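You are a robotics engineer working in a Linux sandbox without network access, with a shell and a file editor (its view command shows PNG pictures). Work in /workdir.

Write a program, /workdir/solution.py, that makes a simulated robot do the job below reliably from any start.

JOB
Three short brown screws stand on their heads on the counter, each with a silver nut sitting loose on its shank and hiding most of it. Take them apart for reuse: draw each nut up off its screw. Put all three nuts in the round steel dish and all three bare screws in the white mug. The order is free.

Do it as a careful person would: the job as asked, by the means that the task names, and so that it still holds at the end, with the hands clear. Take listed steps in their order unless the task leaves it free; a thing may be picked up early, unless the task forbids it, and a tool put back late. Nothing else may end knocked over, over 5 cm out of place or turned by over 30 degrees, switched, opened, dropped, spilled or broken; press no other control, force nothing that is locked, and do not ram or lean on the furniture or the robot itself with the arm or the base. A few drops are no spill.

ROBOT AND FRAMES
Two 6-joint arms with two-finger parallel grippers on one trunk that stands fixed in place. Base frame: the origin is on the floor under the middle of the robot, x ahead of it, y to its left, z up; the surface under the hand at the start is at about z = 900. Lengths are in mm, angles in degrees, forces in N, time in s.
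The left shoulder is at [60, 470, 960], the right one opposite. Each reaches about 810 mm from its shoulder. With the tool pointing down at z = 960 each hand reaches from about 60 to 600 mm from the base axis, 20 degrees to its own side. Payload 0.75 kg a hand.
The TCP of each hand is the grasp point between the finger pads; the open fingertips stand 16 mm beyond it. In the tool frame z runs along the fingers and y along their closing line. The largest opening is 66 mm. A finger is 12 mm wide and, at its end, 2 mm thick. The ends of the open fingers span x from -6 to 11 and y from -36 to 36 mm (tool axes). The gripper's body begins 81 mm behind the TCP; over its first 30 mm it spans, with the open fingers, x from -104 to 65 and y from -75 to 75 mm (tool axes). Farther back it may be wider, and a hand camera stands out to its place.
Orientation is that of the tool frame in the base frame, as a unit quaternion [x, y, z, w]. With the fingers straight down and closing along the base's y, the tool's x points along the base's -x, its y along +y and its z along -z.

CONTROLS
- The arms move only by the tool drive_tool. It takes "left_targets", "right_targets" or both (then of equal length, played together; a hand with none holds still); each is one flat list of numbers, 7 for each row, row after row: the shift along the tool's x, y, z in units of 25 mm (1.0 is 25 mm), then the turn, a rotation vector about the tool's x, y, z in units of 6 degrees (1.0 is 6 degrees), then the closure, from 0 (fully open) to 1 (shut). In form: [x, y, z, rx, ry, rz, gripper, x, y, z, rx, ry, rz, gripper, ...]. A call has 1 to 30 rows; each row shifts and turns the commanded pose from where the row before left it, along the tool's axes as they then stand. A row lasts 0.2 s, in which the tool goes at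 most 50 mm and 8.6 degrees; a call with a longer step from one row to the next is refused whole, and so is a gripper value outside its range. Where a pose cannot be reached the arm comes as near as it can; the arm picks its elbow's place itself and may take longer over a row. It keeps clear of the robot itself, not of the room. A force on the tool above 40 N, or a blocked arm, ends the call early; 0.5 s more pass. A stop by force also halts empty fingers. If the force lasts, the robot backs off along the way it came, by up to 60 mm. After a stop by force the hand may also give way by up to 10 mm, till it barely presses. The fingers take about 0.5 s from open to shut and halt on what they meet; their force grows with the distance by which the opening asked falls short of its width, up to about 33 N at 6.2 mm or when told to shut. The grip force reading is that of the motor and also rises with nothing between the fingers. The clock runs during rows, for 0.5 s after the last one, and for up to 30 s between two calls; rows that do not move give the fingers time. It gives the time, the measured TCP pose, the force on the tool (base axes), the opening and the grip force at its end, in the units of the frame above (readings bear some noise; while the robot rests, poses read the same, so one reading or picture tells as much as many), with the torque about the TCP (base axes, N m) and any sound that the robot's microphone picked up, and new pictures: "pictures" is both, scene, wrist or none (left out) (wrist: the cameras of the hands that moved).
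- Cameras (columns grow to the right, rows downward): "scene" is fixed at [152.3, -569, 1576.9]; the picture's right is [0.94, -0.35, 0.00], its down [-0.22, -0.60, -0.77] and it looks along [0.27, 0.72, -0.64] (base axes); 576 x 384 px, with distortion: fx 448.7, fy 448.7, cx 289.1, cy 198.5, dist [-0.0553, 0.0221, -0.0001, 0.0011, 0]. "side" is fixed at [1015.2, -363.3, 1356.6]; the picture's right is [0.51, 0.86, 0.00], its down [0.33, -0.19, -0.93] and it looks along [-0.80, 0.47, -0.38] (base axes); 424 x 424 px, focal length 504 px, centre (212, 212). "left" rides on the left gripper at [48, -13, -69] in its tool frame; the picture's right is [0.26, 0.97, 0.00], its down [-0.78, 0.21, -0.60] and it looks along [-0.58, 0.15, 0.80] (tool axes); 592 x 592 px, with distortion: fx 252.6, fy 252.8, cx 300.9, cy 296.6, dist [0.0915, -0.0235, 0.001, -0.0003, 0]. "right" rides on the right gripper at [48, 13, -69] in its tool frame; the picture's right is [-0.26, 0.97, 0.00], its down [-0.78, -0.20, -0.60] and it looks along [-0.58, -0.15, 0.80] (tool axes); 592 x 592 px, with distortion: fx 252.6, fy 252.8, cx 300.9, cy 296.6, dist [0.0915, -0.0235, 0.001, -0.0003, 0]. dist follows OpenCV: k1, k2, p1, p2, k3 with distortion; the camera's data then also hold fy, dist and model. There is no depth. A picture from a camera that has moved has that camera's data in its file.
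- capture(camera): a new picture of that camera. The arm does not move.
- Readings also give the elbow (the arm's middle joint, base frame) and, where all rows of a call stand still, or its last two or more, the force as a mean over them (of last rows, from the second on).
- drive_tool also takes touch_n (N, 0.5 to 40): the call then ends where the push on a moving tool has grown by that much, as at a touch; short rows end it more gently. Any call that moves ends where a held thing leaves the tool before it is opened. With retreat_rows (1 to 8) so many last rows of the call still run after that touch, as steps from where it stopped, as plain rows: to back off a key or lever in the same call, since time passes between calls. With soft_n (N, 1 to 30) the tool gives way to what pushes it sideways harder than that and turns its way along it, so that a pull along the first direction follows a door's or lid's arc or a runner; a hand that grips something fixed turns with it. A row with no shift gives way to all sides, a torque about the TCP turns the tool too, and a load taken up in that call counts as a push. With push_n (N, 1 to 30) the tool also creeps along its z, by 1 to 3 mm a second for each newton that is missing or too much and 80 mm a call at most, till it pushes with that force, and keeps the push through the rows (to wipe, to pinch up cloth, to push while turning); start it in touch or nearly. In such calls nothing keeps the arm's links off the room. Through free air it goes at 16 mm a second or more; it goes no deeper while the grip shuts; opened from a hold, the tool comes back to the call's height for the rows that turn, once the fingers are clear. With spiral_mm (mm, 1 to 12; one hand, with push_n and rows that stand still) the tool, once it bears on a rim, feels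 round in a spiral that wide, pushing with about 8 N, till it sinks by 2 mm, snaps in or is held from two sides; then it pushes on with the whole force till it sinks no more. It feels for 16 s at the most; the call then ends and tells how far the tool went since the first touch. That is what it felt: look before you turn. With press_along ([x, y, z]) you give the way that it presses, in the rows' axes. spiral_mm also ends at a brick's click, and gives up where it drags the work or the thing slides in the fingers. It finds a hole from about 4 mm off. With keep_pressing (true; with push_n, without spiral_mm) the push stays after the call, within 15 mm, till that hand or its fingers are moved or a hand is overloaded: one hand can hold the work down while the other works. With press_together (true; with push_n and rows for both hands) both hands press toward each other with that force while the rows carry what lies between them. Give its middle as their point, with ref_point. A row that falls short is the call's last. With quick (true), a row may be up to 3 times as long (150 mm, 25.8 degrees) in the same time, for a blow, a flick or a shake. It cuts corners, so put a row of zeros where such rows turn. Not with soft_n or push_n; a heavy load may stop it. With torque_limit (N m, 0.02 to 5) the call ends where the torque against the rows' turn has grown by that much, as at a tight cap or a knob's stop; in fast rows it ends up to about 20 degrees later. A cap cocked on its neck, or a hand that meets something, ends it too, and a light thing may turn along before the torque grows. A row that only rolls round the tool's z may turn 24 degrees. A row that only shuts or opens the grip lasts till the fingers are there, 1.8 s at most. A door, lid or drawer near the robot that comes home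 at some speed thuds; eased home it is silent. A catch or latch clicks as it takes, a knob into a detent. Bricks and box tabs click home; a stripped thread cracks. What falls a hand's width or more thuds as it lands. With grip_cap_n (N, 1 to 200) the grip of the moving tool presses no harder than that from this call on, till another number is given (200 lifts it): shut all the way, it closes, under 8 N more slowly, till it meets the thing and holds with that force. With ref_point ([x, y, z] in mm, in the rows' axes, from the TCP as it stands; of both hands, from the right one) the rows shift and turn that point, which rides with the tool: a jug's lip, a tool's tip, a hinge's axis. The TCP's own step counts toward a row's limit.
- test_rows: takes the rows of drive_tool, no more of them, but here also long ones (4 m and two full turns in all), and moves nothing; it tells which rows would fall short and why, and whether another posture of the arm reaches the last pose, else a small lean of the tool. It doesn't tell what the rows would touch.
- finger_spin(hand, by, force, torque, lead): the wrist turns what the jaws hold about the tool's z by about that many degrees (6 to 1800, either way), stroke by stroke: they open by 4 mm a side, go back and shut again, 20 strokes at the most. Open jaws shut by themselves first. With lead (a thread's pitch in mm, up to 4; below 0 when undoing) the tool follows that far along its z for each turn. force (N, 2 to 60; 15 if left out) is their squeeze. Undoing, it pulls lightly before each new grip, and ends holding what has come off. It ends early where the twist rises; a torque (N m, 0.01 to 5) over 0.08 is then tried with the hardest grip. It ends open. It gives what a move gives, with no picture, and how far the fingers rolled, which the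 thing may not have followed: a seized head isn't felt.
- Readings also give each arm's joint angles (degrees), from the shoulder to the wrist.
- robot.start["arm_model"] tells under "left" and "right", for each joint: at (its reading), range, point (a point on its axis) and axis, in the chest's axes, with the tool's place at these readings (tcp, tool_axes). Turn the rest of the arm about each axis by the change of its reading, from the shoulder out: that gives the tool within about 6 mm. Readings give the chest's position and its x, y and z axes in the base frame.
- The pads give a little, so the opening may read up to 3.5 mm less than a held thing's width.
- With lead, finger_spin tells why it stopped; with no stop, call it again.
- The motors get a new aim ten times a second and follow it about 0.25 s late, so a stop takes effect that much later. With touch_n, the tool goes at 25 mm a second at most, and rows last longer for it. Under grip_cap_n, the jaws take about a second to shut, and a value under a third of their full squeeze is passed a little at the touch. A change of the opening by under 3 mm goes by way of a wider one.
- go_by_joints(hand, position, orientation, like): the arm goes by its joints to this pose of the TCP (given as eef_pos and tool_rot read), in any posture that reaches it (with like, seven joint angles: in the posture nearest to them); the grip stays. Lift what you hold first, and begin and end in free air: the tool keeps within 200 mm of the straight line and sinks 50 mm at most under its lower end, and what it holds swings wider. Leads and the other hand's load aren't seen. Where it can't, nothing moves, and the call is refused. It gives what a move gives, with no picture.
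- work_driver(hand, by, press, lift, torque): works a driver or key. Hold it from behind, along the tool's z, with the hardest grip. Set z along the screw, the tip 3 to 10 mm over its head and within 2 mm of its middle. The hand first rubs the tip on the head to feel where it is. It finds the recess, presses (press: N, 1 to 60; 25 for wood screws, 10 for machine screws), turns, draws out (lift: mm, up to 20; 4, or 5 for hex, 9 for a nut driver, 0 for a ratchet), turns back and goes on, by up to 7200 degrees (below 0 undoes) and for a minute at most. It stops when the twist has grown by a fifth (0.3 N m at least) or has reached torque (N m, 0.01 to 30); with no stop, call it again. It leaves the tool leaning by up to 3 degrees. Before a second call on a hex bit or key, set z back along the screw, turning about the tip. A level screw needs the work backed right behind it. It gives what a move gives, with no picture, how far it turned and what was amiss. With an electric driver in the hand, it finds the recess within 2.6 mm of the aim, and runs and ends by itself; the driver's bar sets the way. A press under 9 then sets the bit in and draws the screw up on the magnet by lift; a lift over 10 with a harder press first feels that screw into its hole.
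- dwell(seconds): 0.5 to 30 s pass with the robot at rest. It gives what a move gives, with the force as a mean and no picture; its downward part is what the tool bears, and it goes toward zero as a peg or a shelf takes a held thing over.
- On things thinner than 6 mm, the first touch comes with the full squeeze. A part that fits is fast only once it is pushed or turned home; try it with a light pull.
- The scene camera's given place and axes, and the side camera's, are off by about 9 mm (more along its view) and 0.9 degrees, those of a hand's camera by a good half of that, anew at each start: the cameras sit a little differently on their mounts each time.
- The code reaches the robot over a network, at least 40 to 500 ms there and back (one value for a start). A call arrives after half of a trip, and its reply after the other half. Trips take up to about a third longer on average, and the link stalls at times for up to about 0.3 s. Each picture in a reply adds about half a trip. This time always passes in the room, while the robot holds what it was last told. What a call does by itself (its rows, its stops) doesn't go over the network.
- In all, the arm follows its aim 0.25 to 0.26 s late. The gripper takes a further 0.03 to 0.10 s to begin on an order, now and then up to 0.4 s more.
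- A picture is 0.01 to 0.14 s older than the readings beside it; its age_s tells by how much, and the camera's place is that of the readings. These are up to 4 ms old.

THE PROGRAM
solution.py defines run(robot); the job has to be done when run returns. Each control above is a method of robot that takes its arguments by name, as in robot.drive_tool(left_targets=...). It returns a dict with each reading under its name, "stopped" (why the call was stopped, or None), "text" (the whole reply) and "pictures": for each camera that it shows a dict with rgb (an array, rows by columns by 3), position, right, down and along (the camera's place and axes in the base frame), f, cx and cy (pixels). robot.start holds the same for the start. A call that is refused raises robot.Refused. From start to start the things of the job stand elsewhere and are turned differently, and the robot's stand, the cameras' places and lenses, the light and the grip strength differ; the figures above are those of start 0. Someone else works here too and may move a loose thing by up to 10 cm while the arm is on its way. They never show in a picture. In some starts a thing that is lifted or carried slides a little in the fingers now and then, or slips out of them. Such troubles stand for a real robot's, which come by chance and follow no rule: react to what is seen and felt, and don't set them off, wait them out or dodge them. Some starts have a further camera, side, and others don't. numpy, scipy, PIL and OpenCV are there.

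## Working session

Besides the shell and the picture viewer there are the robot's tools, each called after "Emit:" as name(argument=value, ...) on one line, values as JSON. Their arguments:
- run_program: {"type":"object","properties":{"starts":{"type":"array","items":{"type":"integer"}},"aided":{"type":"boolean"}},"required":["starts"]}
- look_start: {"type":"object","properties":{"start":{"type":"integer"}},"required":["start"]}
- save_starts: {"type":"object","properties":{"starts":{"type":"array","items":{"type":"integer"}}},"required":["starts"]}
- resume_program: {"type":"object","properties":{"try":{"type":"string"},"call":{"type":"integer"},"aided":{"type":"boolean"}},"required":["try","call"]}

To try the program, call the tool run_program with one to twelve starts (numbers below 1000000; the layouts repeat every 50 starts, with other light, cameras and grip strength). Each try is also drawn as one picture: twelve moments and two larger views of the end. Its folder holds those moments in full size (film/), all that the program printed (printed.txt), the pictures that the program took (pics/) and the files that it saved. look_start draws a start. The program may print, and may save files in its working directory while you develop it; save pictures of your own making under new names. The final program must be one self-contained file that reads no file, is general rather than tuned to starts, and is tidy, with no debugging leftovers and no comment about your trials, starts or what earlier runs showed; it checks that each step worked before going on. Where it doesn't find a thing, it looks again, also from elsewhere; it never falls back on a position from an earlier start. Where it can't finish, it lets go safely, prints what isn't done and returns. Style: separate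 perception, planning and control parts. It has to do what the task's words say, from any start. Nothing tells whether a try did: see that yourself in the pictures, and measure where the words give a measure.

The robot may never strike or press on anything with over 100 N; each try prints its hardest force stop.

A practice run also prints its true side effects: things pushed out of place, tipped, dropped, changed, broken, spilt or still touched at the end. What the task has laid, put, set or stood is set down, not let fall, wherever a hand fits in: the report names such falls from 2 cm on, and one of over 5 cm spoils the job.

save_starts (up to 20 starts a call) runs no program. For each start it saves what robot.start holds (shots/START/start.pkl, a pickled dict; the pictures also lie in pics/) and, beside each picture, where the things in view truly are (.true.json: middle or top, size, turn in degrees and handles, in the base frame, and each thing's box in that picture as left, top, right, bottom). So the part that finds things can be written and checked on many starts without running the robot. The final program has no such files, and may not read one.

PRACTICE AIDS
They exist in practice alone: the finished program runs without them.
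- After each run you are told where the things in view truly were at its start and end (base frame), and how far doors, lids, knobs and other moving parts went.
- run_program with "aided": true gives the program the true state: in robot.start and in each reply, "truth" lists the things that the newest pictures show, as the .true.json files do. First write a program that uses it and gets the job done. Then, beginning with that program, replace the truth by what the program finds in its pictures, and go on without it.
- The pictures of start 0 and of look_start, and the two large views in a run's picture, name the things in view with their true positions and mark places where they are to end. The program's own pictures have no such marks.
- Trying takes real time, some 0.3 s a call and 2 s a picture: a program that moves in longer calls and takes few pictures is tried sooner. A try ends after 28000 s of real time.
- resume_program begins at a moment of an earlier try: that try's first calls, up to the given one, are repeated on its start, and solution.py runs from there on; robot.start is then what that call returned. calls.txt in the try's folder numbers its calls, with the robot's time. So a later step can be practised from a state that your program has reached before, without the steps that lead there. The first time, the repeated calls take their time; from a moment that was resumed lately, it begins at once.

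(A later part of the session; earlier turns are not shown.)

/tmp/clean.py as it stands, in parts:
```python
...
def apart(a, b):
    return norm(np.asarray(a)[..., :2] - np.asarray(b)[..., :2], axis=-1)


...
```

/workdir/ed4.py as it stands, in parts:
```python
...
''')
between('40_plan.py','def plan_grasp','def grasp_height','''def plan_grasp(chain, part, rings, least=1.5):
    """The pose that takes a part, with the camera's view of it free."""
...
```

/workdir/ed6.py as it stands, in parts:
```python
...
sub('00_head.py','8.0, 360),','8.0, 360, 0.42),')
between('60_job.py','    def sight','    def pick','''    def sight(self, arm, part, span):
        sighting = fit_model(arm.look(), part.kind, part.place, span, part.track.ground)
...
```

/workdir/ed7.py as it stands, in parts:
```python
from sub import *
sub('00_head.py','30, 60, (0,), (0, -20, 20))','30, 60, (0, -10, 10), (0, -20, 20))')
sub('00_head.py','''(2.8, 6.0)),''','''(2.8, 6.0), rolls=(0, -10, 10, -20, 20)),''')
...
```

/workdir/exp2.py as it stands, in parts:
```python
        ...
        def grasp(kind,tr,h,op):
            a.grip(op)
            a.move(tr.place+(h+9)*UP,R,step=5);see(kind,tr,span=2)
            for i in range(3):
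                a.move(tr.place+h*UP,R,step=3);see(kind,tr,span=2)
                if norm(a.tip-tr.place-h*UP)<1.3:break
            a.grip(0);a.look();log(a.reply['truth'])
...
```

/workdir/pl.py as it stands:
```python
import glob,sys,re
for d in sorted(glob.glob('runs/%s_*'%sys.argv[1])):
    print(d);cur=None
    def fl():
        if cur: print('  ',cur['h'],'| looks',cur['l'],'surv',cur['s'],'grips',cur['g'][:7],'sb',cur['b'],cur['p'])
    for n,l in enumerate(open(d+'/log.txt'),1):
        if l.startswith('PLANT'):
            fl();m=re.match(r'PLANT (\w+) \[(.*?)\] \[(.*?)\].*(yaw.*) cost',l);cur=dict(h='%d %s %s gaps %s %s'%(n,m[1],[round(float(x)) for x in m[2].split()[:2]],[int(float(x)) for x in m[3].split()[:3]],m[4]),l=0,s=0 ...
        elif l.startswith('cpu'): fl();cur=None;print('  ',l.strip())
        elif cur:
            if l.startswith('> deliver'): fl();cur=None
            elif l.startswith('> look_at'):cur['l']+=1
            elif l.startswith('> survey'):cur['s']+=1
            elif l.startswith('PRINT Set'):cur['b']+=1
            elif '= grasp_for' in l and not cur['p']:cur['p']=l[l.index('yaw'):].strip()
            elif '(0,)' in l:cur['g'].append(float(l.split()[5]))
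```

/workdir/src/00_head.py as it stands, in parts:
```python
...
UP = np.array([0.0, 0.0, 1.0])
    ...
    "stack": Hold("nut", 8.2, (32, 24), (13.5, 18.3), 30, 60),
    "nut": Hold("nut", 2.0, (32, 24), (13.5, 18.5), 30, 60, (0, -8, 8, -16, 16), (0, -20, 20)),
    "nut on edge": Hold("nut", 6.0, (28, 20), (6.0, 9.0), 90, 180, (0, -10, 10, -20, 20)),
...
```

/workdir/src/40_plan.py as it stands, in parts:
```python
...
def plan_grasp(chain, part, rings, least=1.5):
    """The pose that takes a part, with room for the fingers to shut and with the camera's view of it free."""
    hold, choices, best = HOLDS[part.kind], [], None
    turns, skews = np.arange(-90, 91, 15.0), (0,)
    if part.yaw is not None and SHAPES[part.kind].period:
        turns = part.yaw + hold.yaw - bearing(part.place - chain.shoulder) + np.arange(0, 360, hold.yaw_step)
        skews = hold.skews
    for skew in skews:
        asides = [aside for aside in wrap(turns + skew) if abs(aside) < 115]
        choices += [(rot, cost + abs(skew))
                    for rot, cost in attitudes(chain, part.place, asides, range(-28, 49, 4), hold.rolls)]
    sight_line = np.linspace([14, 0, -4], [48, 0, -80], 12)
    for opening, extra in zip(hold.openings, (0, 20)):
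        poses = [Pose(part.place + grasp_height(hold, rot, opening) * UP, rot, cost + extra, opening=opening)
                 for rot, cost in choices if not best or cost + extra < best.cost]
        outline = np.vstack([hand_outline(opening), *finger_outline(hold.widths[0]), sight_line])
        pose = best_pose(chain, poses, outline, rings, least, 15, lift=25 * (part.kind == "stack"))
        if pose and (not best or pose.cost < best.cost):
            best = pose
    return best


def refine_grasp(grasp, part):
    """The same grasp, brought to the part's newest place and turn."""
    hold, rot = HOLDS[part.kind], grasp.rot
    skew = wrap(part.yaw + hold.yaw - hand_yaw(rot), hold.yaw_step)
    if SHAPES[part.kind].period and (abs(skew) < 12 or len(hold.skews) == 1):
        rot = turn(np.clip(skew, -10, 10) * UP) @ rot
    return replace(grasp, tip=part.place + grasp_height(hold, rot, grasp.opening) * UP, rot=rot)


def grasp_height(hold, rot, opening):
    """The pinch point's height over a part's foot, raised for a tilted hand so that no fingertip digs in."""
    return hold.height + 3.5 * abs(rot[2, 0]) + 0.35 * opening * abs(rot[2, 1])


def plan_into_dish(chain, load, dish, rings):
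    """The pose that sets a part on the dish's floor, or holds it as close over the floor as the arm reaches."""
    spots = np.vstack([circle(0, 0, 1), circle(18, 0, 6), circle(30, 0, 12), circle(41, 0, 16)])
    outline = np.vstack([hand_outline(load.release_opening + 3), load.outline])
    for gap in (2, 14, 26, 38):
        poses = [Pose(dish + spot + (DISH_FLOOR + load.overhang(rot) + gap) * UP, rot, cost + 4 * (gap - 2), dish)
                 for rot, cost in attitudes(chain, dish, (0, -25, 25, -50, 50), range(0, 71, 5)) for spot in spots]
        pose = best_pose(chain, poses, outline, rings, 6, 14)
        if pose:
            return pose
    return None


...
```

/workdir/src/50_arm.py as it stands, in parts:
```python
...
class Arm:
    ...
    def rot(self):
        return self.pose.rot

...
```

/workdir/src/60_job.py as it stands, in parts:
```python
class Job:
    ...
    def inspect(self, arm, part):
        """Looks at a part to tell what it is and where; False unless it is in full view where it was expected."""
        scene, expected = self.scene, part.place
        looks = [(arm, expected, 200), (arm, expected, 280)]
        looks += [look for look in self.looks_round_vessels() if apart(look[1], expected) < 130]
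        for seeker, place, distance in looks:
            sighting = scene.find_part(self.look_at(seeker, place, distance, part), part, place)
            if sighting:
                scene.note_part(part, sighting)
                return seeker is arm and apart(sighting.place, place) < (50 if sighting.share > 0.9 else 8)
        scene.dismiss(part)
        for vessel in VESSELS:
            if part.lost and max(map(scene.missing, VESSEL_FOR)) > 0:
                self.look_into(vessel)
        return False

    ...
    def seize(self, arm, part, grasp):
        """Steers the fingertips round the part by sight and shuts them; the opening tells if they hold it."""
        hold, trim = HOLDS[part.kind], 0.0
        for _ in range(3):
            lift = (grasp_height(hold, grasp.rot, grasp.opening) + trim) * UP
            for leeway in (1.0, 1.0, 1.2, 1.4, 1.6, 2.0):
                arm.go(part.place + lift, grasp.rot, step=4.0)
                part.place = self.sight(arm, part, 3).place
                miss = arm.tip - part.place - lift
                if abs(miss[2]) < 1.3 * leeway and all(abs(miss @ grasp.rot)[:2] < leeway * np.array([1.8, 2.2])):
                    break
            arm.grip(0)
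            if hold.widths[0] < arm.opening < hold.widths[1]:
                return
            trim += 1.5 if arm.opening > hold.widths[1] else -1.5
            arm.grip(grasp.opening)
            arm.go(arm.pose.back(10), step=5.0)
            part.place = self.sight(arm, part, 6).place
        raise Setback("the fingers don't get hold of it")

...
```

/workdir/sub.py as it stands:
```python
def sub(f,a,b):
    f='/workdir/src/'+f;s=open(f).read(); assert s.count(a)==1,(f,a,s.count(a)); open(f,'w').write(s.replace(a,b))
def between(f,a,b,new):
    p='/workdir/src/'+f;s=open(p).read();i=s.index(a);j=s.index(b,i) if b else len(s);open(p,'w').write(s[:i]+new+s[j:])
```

Emit:
run_program(starts=[306,308,314,315,316,318,302,313])

```text
start 306: the program ran to its end; ended at 1521 s after 721 calls; force stops 0; side effects: none; picture: runs/019_start306/film.png
truly, at the start (base frame, mm): nut middle [440.0, -160.0, 910.0], turned -90.0 degrees; steel parts dish middle [306.0, 120.0, 921.0], turned -81.0 degrees; tube screw middle [440.0, -160.0, 911.0], turned -90.0 degrees; enamel mug middle [423.0, -61.0, 940.0], turned 97.0 degrees; nut middle [310.0, -150.0, 910.0], turned -90.0 degrees; tube screw middle [310.0, -150.0, 911.0], turned -90.0 degrees; nut middle [400.0, 260.0, 910.0], turned -90.0 degrees; tube screw middle [400.0, 260.0, 911.0], turned -90.0 degrees
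truly, at the end (base frame, mm): nut middle [280.0, 135.0, 918.0], turned -28.0 degrees; steel parts dish middle [306.0, 120.0, 921.0], turned -81.0 degrees; tube screw middle [508.0, -52.0, 916.0], turned -102.0 degrees; enamel mug middle [505.0, -42.0, 940.0], turned 94.0 degrees; nut middle [291.0, 94.0, 918.0], turned -52.0 degrees; tube screw middle [490.0, -6.0, 911.0], turned -154.0 degrees; nut middle [322.0, 122.0, 918.0], turned -111.0 degrees; tube screw middle [524.0, -42.0, 915.0], turned -147.0 degrees; lid middle [440.0, -555.0, 1110.0], turned -90.0 degrees; water bottle middle [440.0, -555.0, 1006.0], turned -90.0 degrees; kettle lid middle [328.0, -705.0, 1037.0], turned 180.0 degrees; stove kettle middle [345.0, -705.0, 1012.0], turned 180.0 degrees; flat screwdriver middle [677.0, 437.0, 912.0], turned 32.0 degrees; cross-head screwdriver middle [726.0, 330.0, 913.0], turned 16.0 degrees
truly, parts that move: yoke clamp screw turns from 0 (shut) to 1080 (open) degrees: 0 at the start, 0 to 0 on the way, 0 at the end
Setback with a lying screw: there's no room to take it.
Setback with a lying screw: it isn't where it was.
Setback with a lying screw: it isn't where it was.
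Setback with a screw: there's no room to take it.
Setback with a lying screw: there's no room to take it.
Setback with a lying screw: it isn't where it was.
Setback with a lying screw: it isn't where it was.
Setback with a lying screw: it isn't where it was.
Setback with a lying screw: the fingers don't get hold of it.
Setback with a lying screw: it isn't where it was.
Setback with a lying screw: it isn't where it was.
Setback with a screw: there's no room to take it.
Setback with a lying screw: there's no room to take it.
Setback with a lying screw: it isn't where it was.
Setback with a lying screw: it isn't where it was.
All nuts are in the dish.
Not done: only 2 of 3 screws are known to be in the mug.

start 308: the program ran to its end; ended at 897 s after 460 calls; force stops 0; side effects: none; picture: runs/019_start308/film.png
truly, at the start (base frame, mm): nut middle [490.0, -260.0, 910.0], turned -90.0 degrees; steel parts dish middle [491.0, 31.0, 921.0], turned -122.0 degrees; tube screw middle [490.0, -260.0, 911.0], turned -90.0 degrees; enamel mug middle [535.0, -163.0, 940.0], turned -82.0 degrees; nut middle [360.0, -250.0, 910.0], turned -90.0 degrees; tube screw middle [360.0, -250.0, 911.0], turned -90.0 degrees; nut middle [450.0, 160.0, 910.0], turned -90.0 degrees; tube screw middle [450.0, 160.0, 911.0], turned -90.0 degrees
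truly, at the end (base frame, mm): nut middle [494.0, 35.0, 918.0], turned -70.0 degrees; steel parts dish middle [491.0, 31.0, 921.0], turned -122.0 degrees; tube screw middle [543.0, -137.0, 915.0], turned -54.0 degrees; enamel mug middle [535.0, -163.0, 940.0], turned -82.0 degrees; nut middle [469.0, -4.0, 918.0], turned -60.0 degrees; tube screw middle [530.0, -154.0, 915.0], turned -75.0 degrees; nut middle [464.0, 45.0, 918.0], turned -45.0 degrees; lid middle [490.0, -655.0, 1110.0], turned -90.0 degrees; water bottle middle [490.0, -655.0, 1006.0], turned -90.0 degrees
All nuts are in the dish.
All screws are in the mug.

start 314: the program ran to its end; ended at 1170 s after 585 calls; force stops 3, the hardest at 40 N; side effects: none; picture: runs/019_start314/film.png
truly, at the start (base frame, mm): nut middle [490.0, -260.0, 910.0], turned -90.0 degrees; steel parts dish middle [398.0, 32.0, 921.0], turned -20.0 degrees; tube screw middle [490.0, -260.0, 911.0], turned -90.0 degrees; enamel mug middle [520.0, -132.0, 940.0], turned 174.0 degrees; nut middle [360.0, -250.0, 910.0], turned -90.0 degrees; tube screw middle [360.0, -250.0, 911.0], turned -90.0 degrees; nut middle [450.0, 160.0, 910.0], turned -90.0 degrees; tube screw middle [450.0, 160.0, 911.0], turned -90.0 degrees
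truly, at the end (base frame, mm): nut middle [380.0, 3.0, 918.0], turned -64.0 degrees; steel parts dish middle [398.0, 32.0, 921.0], turned -20.0 degrees; tube screw middle [560.0, -133.0, 915.0], turned -15.0 degrees; enamel mug middle [520.0, -131.0, 940.0], turned 174.0 degrees; nut middle [598.0, -131.0, 904.0], turned -48.0 degrees; tube screw middle [510.0, -143.0, 911.0], turned -61.0 degrees; nut middle [398.0, 32.0, 918.0], turned 177.0 degrees; tube screw middle [530.0, -129.0, 915.0], turned -117.0 degrees; water bottle middle [490.0, -655.0, 1006.0], turned -90.0 degrees
Setback with a nut: the arm was stopped on its way.
Setback with a screw: it isn't where it was.
Setback with a screw: it isn't where it was.
Setback with a screw: it isn't where it was.
Setback with a lying screw: it isn't where it was.
Setback with a nut: there's no room to take it.
Setback with a nut: there's no room to take it.
Setback with a nut: there's no room to take it.
Setback with a nut: there's no room to take it.
Setback with a nut: there's no room to take it.
Setback with a nut: there's no room to take it.
Setback with a nut: there's no room to take it.
Setback with a nut: there's no room to take it.
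Not done: only 2 of 3 nuts are known to be in the dish.
All screws are in the mug.

start 315: the program ran to its end; ended at 832 s after 424 calls; force stops 0; side effects: none; picture: runs/019_start315/film.png
truly, at the start (base frame, mm): nut middle [440.0, -160.0, 910.0], turned -90.0 degrees; steel parts dish middle [401.0, 132.0, 921.0], turned 81.0 degrees; tube screw middle [440.0, -160.0, 911.0], turned -90.0 degrees; enamel mug middle [419.0, -60.0, 940.0], turned 168.0 degrees; nut middle [310.0, -150.0, 910.0], turned -90.0 degrees; tube screw middle [310.0, -150.0, 911.0], turned -90.0 degrees; nut middle [400.0, 260.0, 910.0], turned -90.0 degrees; tube screw middle [400.0, 260.0, 911.0], turned -90.0 degrees
truly, at the end (base frame, mm): nut middle [427.0, 137.0, 918.0], turned -167.0 degrees; steel parts dish middle [401.0, 132.0, 921.0], turned 81.0 degrees; tube screw middle [436.0, -67.0, 920.0], turned -99.0 degrees; enamel mug middle [419.0, -60.0, 940.0], turned 168.0 degrees; nut middle [391.0, 120.0, 918.0], turned -59.0 degrees; tube screw middle [421.0, -73.0, 915.0], turned -126.0 degrees; nut middle [385.0, 159.0, 918.0], turned -85.0 degrees; tube screw middle [446.0, -56.0, 915.0], turned 173.0 degrees; lid middle [440.0, -555.0, 1110.0], turned -90.0 degrees; water bottle middle [440.0, -555.0, 1006.0], turned -90.0 degrees; kettle lid middle [328.0, -705.0, 1037.0], turned 180.0 degrees; stove kettle middle [345.0, -705.0, 1012.0], turned 180.0 degrees; flat screwdriver middle [677.0, 437.0, 912.0], turned 32.0 degrees; cross-head screwdriver middle [726.0, 330.0, 913.0], turned 16.0 degrees
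All nuts are in the dish.
All screws are in the mug.

start 316: the program ran to its end; ended at 969 s after 547 calls; force stops 0; side effects: none; picture: runs/019_start316/film.png
truly, at the start (base frame, mm): nut middle [490.0, -160.0, 910.0], turned -90.0 degrees; steel parts dish middle [452.0, 135.0, 921.0], turned -83.0 degrees; tube screw middle [490.0, -160.0, 911.0], turned -90.0 degrees; enamel mug middle [488.0, -55.0, 940.0], turned 67.0 degrees; nut middle [360.0, -150.0, 910.0], turned -90.0 degrees; tube screw middle [360.0, -150.0, 911.0], turned -90.0 degrees; nut middle [450.0, 260.0, 910.0], turned -90.0 degrees; tube screw middle [450.0, 260.0, 911.0], turned -90.0 degrees
truly, at the end (base frame, mm): nut middle [464.0, 110.0, 918.0], turned -40.0 degrees; steel parts dish middle [452.0, 135.0, 921.0], turned -83.0 degrees; tube screw middle [473.0, -46.0, 914.0], turned 30.0 degrees; enamel mug middle [488.0, -55.0, 940.0], turned 67.0 degrees; nut middle [451.0, 135.0, 918.0], turned 140.0 degrees; tube screw middle [488.0, -67.0, 915.0], turned -108.0 degrees; nut middle [423.0, 164.0, 918.0], turned -101.0 degrees; tube screw middle [500.0, -88.0, 911.0], turned -160.0 degrees; lid middle [490.0, -555.0, 1110.0], turned -90.0 degrees; water bottle middle [490.0, -555.0, 1006.0], turned -90.0 degrees; kettle lid middle [378.0, -705.0, 1037.0], turned 180.0 degrees; stove kettle middle [395.0, -705.0, 1012.0], turned 180.0 degrees
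Setback with a screw: it isn't where it was.
All nuts are in the dish.
All screws are in the mug.

start 318: the program ran to its end; ended at 780 s after 431 calls; force stops 0; side effects: none; picture: runs/019_start318/film.png
truly, at the start (base frame, mm): nut middle [440.0, -210.0, 910.0], turned -90.0 degrees; steel parts dish middle [405.0, 86.0, 921.0], turned 164.0 degrees; tube screw middle [440.0, -210.0, 911.0], turned -90.0 degrees; enamel mug middle [394.0, -86.0, 940.0], turned 84.0 degrees; nut middle [310.0, -200.0, 910.0], turned -90.0 degrees; tube screw middle [310.0, -200.0, 911.0], turned -90.0 degrees; nut middle [400.0, 210.0, 910.0], turned -90.0 degrees; tube screw middle [400.0, 210.0, 911.0], turned -90.0 degrees; flat screwdriver middle [677.0, 387.0, 912.0], turned 32.0 degrees
truly, at the end (base frame, mm): nut middle [377.0, 118.0, 918.0], turned -107.0 degrees; steel parts dish middle [405.0, 86.0, 921.0], turned 164.0 degrees; tube screw middle [471.0, -80.0, 915.0], turned -65.0 degrees; enamel mug middle [476.0, -87.0, 940.0], turned 79.0 degrees; nut middle [393.0, 65.0, 918.0], turned -63.0 degrees; tube screw middle [489.0, -100.0, 916.0], turned -48.0 degrees; nut middle [403.0, 89.0, 918.0], turned -48.0 degrees; tube screw middle [469.0, -104.0, 915.0], turned -160.0 degrees; lid middle [440.0, -605.0, 1110.0], turned -90.0 degrees; water bottle middle [440.0, -605.0, 1006.0], turned -90.0 degrees; flat screwdriver middle [677.0, 387.0, 912.0], turned 32.0 degrees; stove kettle middle [345.0, -755.0, 1012.0], turned 180.0 degrees
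All nuts are in the dish.
All screws are in the mug.

start 302: the program ran to its end; ended at 2110 s after 781 calls; force stops 0; side effects: none; picture: runs/019_start302/film.png
truly, at the start (base frame, mm): nut middle [440.0, -210.0, 910.0], turned -90.0 degrees; steel parts dish middle [353.0, 73.0, 921.0], turned -70.0 degrees; tube screw middle [440.0, -210.0, 911.0], turned -90.0 degrees; enamel mug middle [393.0, -115.0, 940.0], turned 12.0 degrees; nut middle [310.0, -200.0, 910.0], turned -90.0 degrees; tube screw middle [310.0, -200.0, 911.0], turned -90.0 degrees; nut middle [400.0, 210.0, 910.0], turned -90.0 degrees; tube screw middle [400.0, 210.0, 911.0], turned -90.0 degrees
truly, at the end (base frame, mm): nut middle [429.0, -106.0, 904.0], turned 65.0 degrees; steel parts dish middle [353.0, 73.0, 921.0], turned -70.0 degrees; tube screw middle [378.0, -125.0, 914.0], turned -8.0 degrees; enamel mug middle [393.0, -115.0, 940.0], turned 12.0 degrees; nut middle [347.0, 63.0, 918.0], turned -59.0 degrees; tube screw middle [362.0, -134.0, 915.0], turned -92.0 degrees; nut middle [339.0, 98.0, 918.0], turned -114.0 degrees; tube screw middle [396.0, -137.0, 911.0], turned -12.0 degrees; water bottle middle [440.0, -605.0, 1006.0], turned -90.0 degrees; stove kettle middle [345.0, -755.0, 1012.0], turned 180.0 degrees
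Setback with a nut: it isn't where it was.
Not done: only 2 of 3 nuts are known to be in the dish.
All screws are in the mug.

start 313: the program ran to its end; ended at 1501 s after 667 calls; force stops 0; side effects: none; picture: runs/019_start313/film.png
truly, at the start (base frame, mm): nut middle [490.0, -210.0, 910.0], turned -90.0 degrees; steel parts dish middle [517.0, 74.0, 921.0], turned 21.0 degrees; tube screw middle [490.0, -210.0, 911.0], turned -90.0 degrees; enamel mug middle [448.0, -84.0, 940.0], turned -177.0 degrees; nut middle [360.0, -200.0, 910.0], turned -90.0 degrees; tube screw middle [360.0, -200.0, 911.0], turned -90.0 degrees; nut middle [450.0, 210.0, 910.0], turned -90.0 degrees; tube screw middle [450.0, 210.0, 911.0], turned -90.0 degrees
truly, at the end (base frame, mm): nut middle [508.0, 60.0, 918.0], turned -41.0 degrees; steel parts dish middle [517.0, 74.0, 921.0], turned 21.0 degrees; tube screw middle [466.0, -80.0, 915.0], turned -73.0 degrees; enamel mug middle [448.0, -84.0, 940.0], turned -177.0 degrees; nut middle [528.0, -29.0, 904.0], turned 120.0 degrees; tube screw middle [448.0, -104.0, 911.0], turned -16.0 degrees; nut middle [493.0, 88.0, 918.0], turned -101.0 degrees; tube screw middle [441.0, -90.0, 911.0], turned -33.0 degrees; water bottle middle [490.0, -605.0, 1006.0], turned -90.0 degrees; kettle lid middle [378.0, -755.0, 1037.0], turned 180.0 degrees; stove kettle middle [395.0, -755.0, 1012.0], turned 180.0 degrees
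truly, parts that move: yoke clamp screw turns from 0 (shut) to 1080 (open) degrees: 0 at the start, 0 to 0 on the way, 0 at the end
Setback with a nut: it isn't where it was.
Setback with a nut: there's no room to take it.
Setback with a nut: there's no room to take it.
Setback with a nut: there's no room to take it.
Setback with a nut: there's no room to take it.
Setback with a nut: there's no room to take it.
Setback with a nut: there's no room to take it.
Setback with a nut: there's no room to take it.
Setback with a nut: there's no room to take it.
Setback with a nut: there's no room to take it.
Setback with a nut: there's no room to take it.
Not done: only 2 of 3 nuts are known to be in the dish.
All screws are in the mug.
```

```bash
cd /workdir && python3 pl.py 019 | sed 's/ cpu 0.*//'
```

```text
runs/019_start302
   95 nut [411, -173] gaps [14, 169, 72] yaw -35 tilt 6 | looks 3 surv 0 grips [15.4, 4.2] sb 0 yaw -36 tilt 20 cost 41 op 32)
   213 screw [443, -117] gaps [16, 128, 20] yaw -242 tilt 36 | looks 3 surv 0 grips [3.9, 15.4] sb 0 yaw -241 tilt 48 cost 81 op 26)
   342 nut [420, -80] gaps [6, 85, 33] yaw 62 tilt 23 | looks 5 surv 0 grips [0.0, 3.9] sb 1 yaw -117 tilt 32 cost 78 op 32)
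   457 screw [379, -184] gaps [14, 175, 94] yaw 87 tilt 12 | looks 7 surv 0 grips [3.9, 15.4, 4.2] sb 0 yaw 87 tilt 20 cost 25 op 26)
   655 screw [359, -55] gaps [12, 44, 89] yaw -60 tilt 18 | looks 130 surv 0 grips [4.2, 3.9] sb 0 yaw -75 tilt 20 cost 26 op 26)
   cpu 537.129550687 rss 218
runs/019_start306
   93 nut [360, -76] gaps [6, 123, 81] yaw 23 tilt 18 | looks 3 surv 0 grips [15.4, 4.1] sb 0 yaw 23 tilt 20 cost 38 op 32)
   220 screw [476, 4] gaps [8, 129, 20] yaw -11 tilt 42 | looks 5 surv 0 grips [15.4] sb 1 yaw -30 tilt 0 cost 0 op 32)
   321 nut [491, 23] gaps [22, 129, 17] yaw -76 tilt 30 | looks 8 surv 0 grips [15.4, 4.1, 4.1, 15.4] sb 0 yaw -76 tilt 28 cost 50 op 32)
   577 nut [279, 26] gaps [187, 16, 227] yaw 66 tilt 6 | looks 3 surv 0 grips [15.4, 4.1] sb 0 yaw 60 tilt 16 cost 18 op 32)
   703 screw [542, -106] gaps [10, 244, 115] yaw 82 tilt 30 | looks 44 surv 4 grips [4.1, 0.0, 0.0, 0.0] sb 14 yaw -263 tilt 32 cost 58 op 26)
   cpu 395.401812347 rss 243
runs/019_start308
   93 nut [588, -164] gaps [15, 137, 74] yaw -270 tilt 43 | looks 3 surv 0 grips [15.6, 4.0] sb 0 yaw 81 tilt 46 cost 98 op 32)
   220 screw [522, -226] gaps [27, 178, 26] yaw 43 tilt 24 | looks 3 surv 0 grips [4.0, 15.4] sb 0 yaw 28 tilt 32 cost 51 op 26)
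   340 nut [519, -222] gaps [22, 173, 24] yaw 43 tilt 24 | looks 3 surv 0 grips [15.2, 4.0] sb 0 yaw 44 tilt 24 cost 44 op 32)
   455 screw [410, -30] gaps [110, 13, 211] yaw 51 tilt 6 | looks 3 surv 0 grips [4.0, 15.4] sb 0 yaw 36 tilt 12 cost 20 op 26)
   580 nut [471, -126] gaps [8, 71, 103] yaw -55 tilt 46 | looks 4 surv 0 grips [15.4, 15.4, 4.0] sb 0 yaw -11 tilt 20 cost 34 op 32)
   777 screw [566, 81] gaps [184, 9, 291] yaw 37 tilt 20 | looks 4 surv 0 grips [4.0, 4.0] sb 0 yaw -83 tilt 44 cost 75 op 26)
   cpu 146.084102376 rss 212
runs/019_start313
   98 nut [530, -72] gaps [16, 71, 125] yaw -35 tilt 27 | looks 3 surv 0 grips [0.0, 4.0] sb 1 yaw 84 tilt 46 cost 120 op 24)
   211 screw [396, -93] gaps [15, 129, 19] yaw 63 tilt 36 | looks 4 surv 0 grips [4.0, 15.2, 4.0] sb 0 yaw 63 tilt 44 cost 70 op 26)
   387 screw [448, 11] gaps [35, 15, 103] yaw -35 tilt 18 | looks 3 surv 0 grips [4.0, 15.2] sb 0 yaw 21 tilt 30 cost 54 op 26)
   529 nut [396, -92] gaps [17, 128, 18] yaw 63 tilt 30 | looks 4 surv 0 grips [15.2, 15.4, 4.0] sb 0 yaw 61 tilt 40 cost 53 op 32)
   707 screw [387, -82] gaps [23, 125, 18] yaw 35 tilt 36 | looks 74 surv 4 grips [4.0] sb 10 yaw 20 tilt 40 cost 70 op 26)
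   cpu 394.592822734 rss 248
runs/019_start314
   92 nut [592, -135] gaps [14, 180, 123] yaw 77 tilt 46 | looks 2 surv 0 grips [4.0] sb 1 yaw 37 tilt 0 cost 0 op 26)
   148 screw [453, -136] gaps [18, 100, 21] yaw 55 tilt 30 | looks 4 surv 0 grips [4.0, 15.1, 4.0] sb 0 yaw 41 tilt 36 cost 61 op 26)
   331 screw [584, -155] gaps [13, 189, 120] yaw -44 tilt 21 | looks 4 surv 0 grips [15.5] sb 1 yaw -269 tilt 40 cost 74 op 26)
   425 nut [332, -35] gaps [163, 7, 164] yaw -137 tilt 12 | looks 50 surv 4 grips [15.1, 4.0, 4.0, 0.0, 17.3] sb 11 yaw 31 tilt 20 cost 41 op 32)
   cpu 314.231634298 rss 243
runs/019_start315
   92 nut [360, -76] gaps [15, 128, 33] yaw 53 tilt 24 | looks 3 surv 0 grips [15.4, 4.2] sb 0 yaw 52 tilt 28 cost 50 op 32)
   210 screw [346, -50] gaps [28, 105, 24] yaw 11 tilt 24 | looks 3 surv 0 grips [4.0, 15.4] sb 0 yaw 10 tilt 28 cost 57 op 26)
   333 nut [411, -4] gaps [7, 54, 65] yaw -53 tilt 18 | looks 3 surv 0 grips [17.5, 4.1] sb 0 yaw -76 tilt 20 cost 63 op 32)
   449 screw [444, 4] gaps [15, 55, 94] yaw -81 tilt 18 | looks 4 surv 0 grips [4.2, 4.1, 15.4] sb 0 yaw -96 tilt 20 cost 27 op 26)
   657 nut [349, -56] gaps [23, 110, 21] yaw 40 tilt 24 | looks 3 surv 0 grips [15.2, 4.1] sb 0 yaw -16 tilt 48 cost 54 op 32)
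   774 screw [349, -44] gaps [24, 98, 19] yaw -4 tilt 36 | looks 2 surv 0 grips [4.1] sb 0 yaw 10 tilt 36 cost 67 op 26)
   cpu 137.082839725 rss 221
runs/019_start316
   102 nut [522, -117] gaps [7, 174, 100] yaw -53 tilt 16 | looks 4 surv 0 grips [15.5, 15.3, 4.1] sb 0 yaw -232 tilt 21 cost 61 op 32)
   292 screw [485, -11] gaps [11, 62, 25] yaw 2 tilt 46 | looks 5 surv 0 grips [4.0, 4.1, 15.3] sb 0 yaw -48 tilt 28 cost 53 op 26)
   478 nut [428, -26] gaps [16, 76, 76] yaw -53 tilt 18 | looks 3 surv 0 grips [15.4, 4.0] sb 0 yaw -56 tilt 16 cost 16 op 32)
   599 screw [490, -3] gaps [18, 57, 23] yaw -48 tilt 30 | looks 6 surv 0 grips [3.9, 4.1, 15.2] sb 0 yaw -48 tilt 36 cost 60 op 26)
   798 nut [453, -12] gaps [13, 59, 52] yaw -251 tilt 21 | looks 3 surv 0 grips [15.3, 4.0] sb 0 yaw -71 tilt 24 cost 39 op 32)
   923 screw [467, -15] gaps [6, 63, 38] yaw -237 tilt 23 | looks 4 surv 0 grips [4.0, 4.0] sb 1 yaw -50 tilt 24 cost 39 op 26)
   cpu 190.047597263 rss 220
runs/019_start318
   92 nut [346, -50] gaps [13, 68, 58] yaw -46 tilt 12 | looks 3 surv 0 grips [15.4, 4.0] sb 0 yaw -46 tilt 20 cost 22 op 32)
   220 screw [388, -28] gaps [15, 35, 18] yaw -27 tilt 36 | looks 3 surv 0 grips [4.0, 4.0, 15.4] sb 0 yaw -26 tilt 40 cost 70 op 26)
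   414 nut [463, -161] gaps [11, 172, 120] yaw 82 tilt 12 | looks 3 surv 0 grips [15.4, 4.1] sb 0 yaw 83 tilt 16 cost 25 op 32)
   530 screw [468, -27] gaps [18, 48, 18] yaw -13 tilt 36 | looks 3 surv 0 grips [3.8, 15.4] sb 0 yaw -28 tilt 41 cost 90 op 26)
   659 nut [330, 145] gaps [229, 10, 244] yaw 6 tilt 46 | looks 3 surv 0 grips [15.4, 4.0] sb 0 yaw -62 tilt 20 cost 39 op 32)
   780 screw [415, -125] gaps [11, 131, 108] yaw 29 tilt 12 | looks 2 surv 0 grips [4.0] sb 0 yaw 29 tilt 20 cost 22 op 26)
   cpu 143.992715182 rss 219
```

```bash
cd /workdir && for x in 302:342 313:98; do d=runs/019_start${x%:*}; tail -n +${x#*:} $d/log.txt | grep -v "S(mug\|S(dish" | awk '/> pick/{p=1} p{print} /PRINT/{exit}' | cut -c1-150 | grep -v "= add"; done; tail -42 runs/019_start302/log.txt | grep -v "S(mug\|S(dish\|move" | cut -c1-170
```

```text
> pick . left P(nut [417.8 -80.3 899.7] sb1)
  = grasp_for . left P(nut [417.8 -80.3 899.7] sb1) -> Pose([417.8 -80.3 906.4] yaw -117 tilt 32 cost 78 op 32) cpu 0.1
   move l t 374.6 [ 413.3  -43.  1015. ] err [ 0.1 -1.  -0.2] F [17.1, -23.5, 5.0] op 66.1  
   move l t 377.9 [ 417.3  -12.7 1015. ] err [-1.2  2.6  7. ] F [-16.9, 16.0, -8.6] op 66.1  
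   view 67 left
  = vessels_in_place . left -> True cpu 0.7
   grip l t 380.0 (32,) 31.9 0.1 [ 415.8  -10.4 1022.3]  
   move l t 382.7 [417.6 -45.9 961.6] err [ 1.5  0.6 -0.6] F [-14.3, 17.1, -2.9] op 31.9  
   view 68 left
      fit 68 nut near [417.8 -80.3 899.7] -> [416.8 -80.9 899.3] score 0.54 share 1.00 yaw 32 [-0.18  0.17]
   move l t 385.2 [417.5 -59.1 940.5] err [-0.2 -1.9  0.7] F [-6.9, 7.9, 1.0] op 31.9  
   view 69 left
      fit 69 nut near [417.3 -80.3 899.8] -> [416.9 -81.1 899.4] score 0.50 share 1.00 yaw 33 [-0.16  0.15]
   move l t 387.8 [417.1 -71.  921.8] err [0.7 1.6 0.6] F [-10.9, 14.2, 0.4] op 31.9  
   view 70 left
      fit 70 nut near [417.2 -80.5 899.8] -> [417.2 -82.7 898.4] score 0.54 share 1.00 yaw 29 [0.05 0.12]
> seize . left P(nut [417.6 -81.3 899.5] sb1) Pose([417.6 -81.3 906.2] yaw -121 tilt 32 cost 78 op 32)
   move l t 390.5 [417.6 -81.3 906.2] err [ 1.2 -0.9  1.5] F [-12.1, 14.2, -0.7] op 31.9  
   view 71 left
      fit 71 nut near [417.6 -81.3 899.5] -> [418.1 -81.  899.7] score 0.58 share 1.00 yaw 27 [-0.1  0.1]
   move l t 392.2 [418.1 -81.  906.4] err [ 0.5 -1.1  1.4] F [20.1, -23.8, 5.4] op 31.9  
   view 72 left
      fit 72 nut near [418.1 -81.  899.7] -> [418.  -80.6 900.3] score 0.58 share 1.00 yaw 30 [0.05 0.06]
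   grip l t 393.7 (0,) 0.0 25.8 [418.8 -80.9 907.9]  
   grip l t 395.0 (32,) 31.4 0.1 [420.6 -81.5 908. ]  
   move l t 396.5 [420.8 -76.1 916.5] err [-3.8 -1.6 -8.6] F [20.6, -25.9, -0.3] op 31.9  
   view 73 left
      fit 73 nut near [418.  -80.6 900.3] -> [426.6 -86.6 900.6] score 0.22 share 0.85 yaw 23 [0.02 0.  ]
PRINT Setback with a nut: it isn't where it was.
> pick . right P(nut [527.8 -72.3 899.8] sb1)
  = grasp_for . right P(nut [527.8 -72.3 899.8] sb1) -> Pose([527.8 -72.3 906.5] yaw 84 tilt 46 cost 120 op 24) cpu 0.2
   move r t 151.4 [ 547.4 -183.9 1015. ] err [ 0.6  1.1 -0.9] F [-25.0, -6.8, -7.0] op 65.2  
   view 26 right
  = vessels_in_place . right -> True cpu 0.8
   grip r t 153.5 (24,) 24.0 0.1 [ 548.4 -182.7 1014.5]  
   move r t 156.6 [ 535.9 -118.5  951.4] err [-0.8 -0.1  0.7] F [-3.6, -2.3, 3.4] op 24.0  
   view 27 right
      fit 27 nut near [527.8 -72.3 899.8] -> [527.2 -67.  898. ] score 0.53 share 1.00 yaw -2 [-0.24  0.18]
   move r t 159.2 [535.  -98.3 934.1] err [ 1.  -0.7 -1.3] F [-25.2, -10.7, -2.7] op 24.0  
   view 28 right
      fit 28 nut near [528.  -70.3 899.8] -> [528.1 -73.5 901.8] score 0.52 share 1.00 yaw 0 [-0.25  0.18]
   move r t 161.8 [531.4 -84.3 919.4] err [-1.9  0.9  0.7] F [-23.9, -12.7, 0.0] op 24.0  
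   view 29 right
      fit 29 nut near [527.8 -71.8 900.3] -> [528.  -69.  898.9] score 0.52 share 1.00 yaw -3 [-0.13  0.17]
> seize . right P(nut [528.2 -70.5 900. ] sb1) Pose([528.2 -70.5 906.6] yaw 87 tilt 46 cost 120 op 24)
   move r t 164.3 [528.2 -70.5 906.6] err [ 1.6 -0.5  0.9] F [15.0, 6.1, 1.7] op 24.0  
   view 30 right
      fit 30 nut near [528.2 -70.5 900. ] -> [528.  -73.9 900.9] score 0.53 share 1.00 yaw 1 [0.03 0.17]
   move r t 166.1 [528.  -73.9 907.5] err [1.  3.  0.1] F [25.9, 14.4, 2.2] op 24.4  
   view 31 right
      fit 31 nut near [528.  -73.9 900.9] -> [527.5 -73.9 901.2] score 0.54 share 1.00 yaw 0 [0.03 0.17]
   move r t 168.0 [527.5 -73.9 907.8] err [-0.8 -1.2 -0.4] F [1.8, 1.8, -4.7] op 24.0  
   view 32 right
      fit 32 nut near [527.5 -73.9 901.2] -> [528.1 -68.  899. ] score 0.54 share 1.00 yaw -1 [-0.05  0.16]
   move r t 169.9 [528.1 -68.  905.6] err [ 1.9 -3.1  2. ] F [-16.5, -11.0, 3.1] op 24.0  
   view 33 right
      fit 33 nut near [528.1 -68.  899. ] -> [528.2 -73.4 901.2] score 0.53 share 1.00 yaw -1 [0.04 0.16]
   grip r t 171.5 (0,) 0.0 26.0 [528.4 -68.9 907. ]  
   grip r t 172.8 (24,) 23.6 0.1 [527.9 -68.8 907.3]  
   move r t 174.4 [529.5 -75.8 914.2] err [-0.4  0.2 -6.8] F [4.5, 3.8, -4.9] op 24.0  
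   view 34 right
      fit 34 nut near [528.2 -73.4 901.2] -> [521.2 -70.3 902.1] score 0.11 share 0.67 yaw 69 [ 0.22 -0.  ]
PRINT Setback with a nut: it isn't where it was.
   view 254 left
      fit 254 nut near [ 426. -108.  900.] -> [ 425.5 -108.2  901.8] score 0.60 share 0.64 yaw 94 [-0.6   0.04]
      fit 254 nut on edge near [ 426. -108.  900.] -> [ 428.2 -111.   901.9] score 0.47 share 0.58 yaw 130 [-0.45  0.03]
  = identify . . P(nut [ 426.7 -109.9  899.7] sb2) . . -> S(nut [ 425.5 -108.2  901.8] 0.60) cpu 0.7
  = open_track . S(nut [ 425.5 -108.2  901.8] 0.60) . -> T([ 426.  -109.2  900.3] n1) cpu 0.0
> put_away . P(nut [ 426.  -109.2  900.3] sb2)
> inspect . right P(nut [ 426.  -109.2  900.3] sb2)
> look_at . right . . P(nut [ 426.  -109.2  900.3] sb2)
   view 255 right
      fit 255 nut near [ 428. -112.  900.] -> [ 424.1 -107.1  898. ] score 0.56 share 0.43 yaw 29 [-0.3  0.1]
      fit 255 nut on edge near [ 428. -112.  900.] -> [ 427.6 -103.1  898. ] score 0.60 share 0.35 yaw 159 [0.05 0.15]
  = identify . . P(nut [ 426.  -109.2  900.3] sb2) . . -> None cpu 0.6
      fit 255 nut near [ 426.  -109.2  900.3] -> [ 424.1 -107.2  898.3] score 0.56 share 0.43 yaw 29 [-0.3   0.09]
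      fit 255 nut on edge near [ 426.  -109.2  900.3] -> [ 427.1 -104.9  898.3] score 0.58 share 0.38 yaw 162 [0.07 0.15]
  = identify . . P(nut [ 426.  -109.2  900.3] sb2) . . -> None cpu 1.1
> look_at . right . . P(nut [ 426.  -109.2  900.3] sb2)
   view 256 right
      fit 256 nut near [ 428. -114.  900.] -> [ 423.9 -109.3  898.5] score 0.62 share 0.50 yaw 31 [-0.31  0.14]
      fit 256 nut on edge near [ 428. -114.  900.] -> [ 426.6 -106.   898.3] score 0.59 share 0.48 yaw 166 [0.06 0.17]
  = identify . . P(nut [ 426.  -109.2  900.3] sb2) . . -> None cpu 0.5
      fit 256 nut near [ 426.  -109.2  900.3] -> [ 423.9 -108.8  898.3] score 0.64 share 0.48 yaw 28 [-0.31  0.14]
      fit 256 nut on edge near [ 426.  -109.2  900.3] -> [ 426.6 -106.1  898.4] score 0.59 share 0.48 yaw 166 [0.06 0.17]
  = identify . . P(nut [ 426.  -109.2  900.3] sb2) . . -> None cpu 0.7
> look_at . left . . P(nut [ 426.  -109.2  900.3] sb2)
   view 257 left
      fit 257 nut near [ 426. -108.  900.] -> [ 427.  -110.8  898.9] score 0.61 share 0.66 yaw 39 [-0.54  0.06]
      fit 257 nut on edge near [ 426. -108.  900.] -> [ 428.3 -111.1  902.1] score 0.47 share 0.56 yaw 129 [-0.49  0.05]
  = identify . . P(nut [ 426.  -109.2  900.3] sb2) . . -> S(nut [ 427.  -110.8  898.9] 0.61) cpu 0.7
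  = open_track . S(nut [ 427.  -110.8  898.9] 0.61) . -> T([ 426.6 -110.1  899.8] n1) cpu 0.0
PRINT Not done: only 2 of 3 nuts are known to be in the dish.
PRINT All screws are in the mug.
cpu 537.129550687 rss 218
```

```bash
cd /workdir && sed -n '92,125p' runs/019_start314/log.txt | grep -v "S(mug\|S(dish" | cut -c1-230; python3 - <<'E'
from sub import *
sub('00_head.py','(0, -8, 8, -16, 16)','(0, -8, 8)')
between('40_plan.py','def grasp_height','def plan_into_dish','''def grasp_offset(hold, rot, opening):
    """The pinch point from a part's foot; a tilted hand goes a little past it, and higher so that no tip digs in."""
    return np.r_[3 * rot[:2, 2], hold.height + 3.5 * abs(rot[2, 0]) + 0.35 * opening * abs(rot[2, 1])]


''')
sub('40_plan.py','grasp_height(hold, rot, opening) * UP','grasp_offset(hold, rot, opening)')
sub('40_plan.py','grasp_height(hold, rot, grasp.opening) * UP','grasp_offset(hold, rot, grasp.opening)')
sub('60_job.py','lift = (grasp_height(hold, grasp.rot, grasp.opening) + trim) * UP','offset = grasp_offset(hold, grasp.rot, grasp.opening) + trim * UP')
sub('60_job.py','part.place + lift,','part.place + offset,')
sub('60_job.py','part.place - lift','part.place - offset')
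sub('60_job.py','return seeker is arm and apart(sighting.place, place) < (50 if sighting.share > 0.9 else 8)','return apart(sighting.place, expected) < (25 if seeker is arm and sighting.share > 0.9 else 8)')
sub('60_job.py','False unless it is in full view where it was expected.','False unless it is where it was expected.')
E
```

```text
PLANT nut [ 591.53 -135.26  900.  ] [ 14. 180. 123. 142.] Pose([ 591.5 -135.3  909. ] yaw 77 tilt 46 cost 92 op None)
   move r t 107.6 [ 352.8 -246.2 1015. ] err [ 0.2 -0.2  0.8] F [2.4, 0.9, -8.5] op 15.1  
   move r t 111.4 [ 606.6 -242.8 1015. ] err [ 0.1 -0.5 -1.5] F [-32.4, -2.4, -8.2] op 15.1  
   view 23 right
  = vessels_in_place . right -> True cpu 1.2
> set_down . right Pose([ 591.5 -135.3  909. ] yaw 77 tilt 46 cost 92 op None)
   move r t 115.7 [ 593.  -145.9  919.5] err [ 1.4 -0.2  0.1] F [-35.0, -11.7, -2.8] op 15.1  
   move r t 117.5 [ 591.5 -135.3  909. ] err [-2.1 -0.1 -3.6] F [-26.2, -9.5, 0.5] op 15.1  
   grip r t 118.5 (25,) 25.2 0.1 [ 590.5 -134.5  909.8]  
   move r t 120.3 [ 594.5 -156.5  930. ] err [ -0.9  -0.8 -10.4] F [-7.7, -0.5, -9.4] op 25.2  
> put_away . P(nut [ 605.1 -195.1  900. ] sb1)
  = plan_storing R L(nut 16.0 [0. 0. 2.]) . -> Pose([375.9  10.8 918.1] yaw 57 tilt 10 cost 10 op None) cpu 0.0
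> inspect . right P(nut [ 605.1 -195.1  900. ] sb1)
> look_at . right . . P(nut [ 605.1 -195.1  900. ] sb1)
   move r t 122.1 [ 609.5 -253.9 1015. ] err [-15.3  92.9 -86.2] F [-34.0, -8.8, -3.9] op 25.2 stopped in row 4 (right hand): the force on the tool passed its limit at 40 N (the readings are from after the stop); the commanded pos
   move r t 123.5 [ 609.5 -253.9 1015. ] err [-14.8  81.9 -88.6] F [-33.5, -8.4, -3.6] op 25.2 stopped in row 5 (right hand): the force on the tool passed its limit at 40 N (the readings are from after the stop); the commanded pos
   move r t 125.4 [ 602.1 -213.   970.7] err [ -5.5  29.8 -45.9] F [-6.9, -2.2, -0.6] op 25.2 stopped in row 7 (right hand): the force on the tool passed its limit at 40 N (the readings are from after the stop); the commanded pose
   move r t 125.4 [ 609.5 -253.9 1015. ] err [-12.9  70.8 -90.2] F [-6.9, -2.2, -0.6] op 25.2 stopped in row 7 (right hand): the force on the tool passed its limit at 40 N (the readings are from after the stop); the commanded pose
PRINT Setback with a nut: the arm was stopped on its way.
> recover . right
   move r t 128.4 [ 609.5 -276.  1015. ] err [ 0.7  1.1 -7.1] F [36.0, 2.0, 5.8] op 25.2  
> put_away . P(screw [ 351.7 -244.8  900. ] sb0)
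  = plan_storing R L(screw 4.4 [ 0.  0. 11.]) . -> Pose([ 534.6 -120.7  935.1] yaw 36 tilt 15 cost 11 op None) cpu 0.2
> inspect . right P(screw [ 351.7 -244.8  900. ] sb0)
> look_at . right . . P(screw [ 351.7 -244.8  900. ] sb0)
   grip r t 130.2 (66.0,) 65.2 0.1 [ 610.2 -275.1 1008.2]  
   move r t 134.0 [ 377.8 -239.2 1015. ] err [-1.1  1.5  0.7] F [15.2, 10.5, 2.1] op 65.2  
   view 24 right
      fit 24 screw near [ 352. -246.  900.] -> [ 353.2 -245.2  898. ] score 0.68 share 1.00 yaw 0 [-1.18 -0.43]
      fit 24 lying screw near [ 352. -246.  900.] -> [ 353.9 -245.6  898. ] score 0.45 share 1.00 yaw 11 [-1.14 -0.41]
  = identify . . P(screw [ 351.7 -244.8  900. ] sb0) . . -> S(screw [ 353.2 -245.2  898. ] 0.68) cpu 0.4
  = open_track . S(screw [ 353.2 -245.2  898. ] 0.68) . -> T([ 352.9 -245.4  899.7] n1) cpu 0.0
> pick . right P(screw [ 352.9 -245.4  899.7] sb0)
  = grasp_for . right P(screw [ 352.9 -245.4  899.7] sb0) -> Pose([ 352.9 -245.4  910.7] yaw 37 tilt 0 cost 0 op 26) cpu 0.0
```

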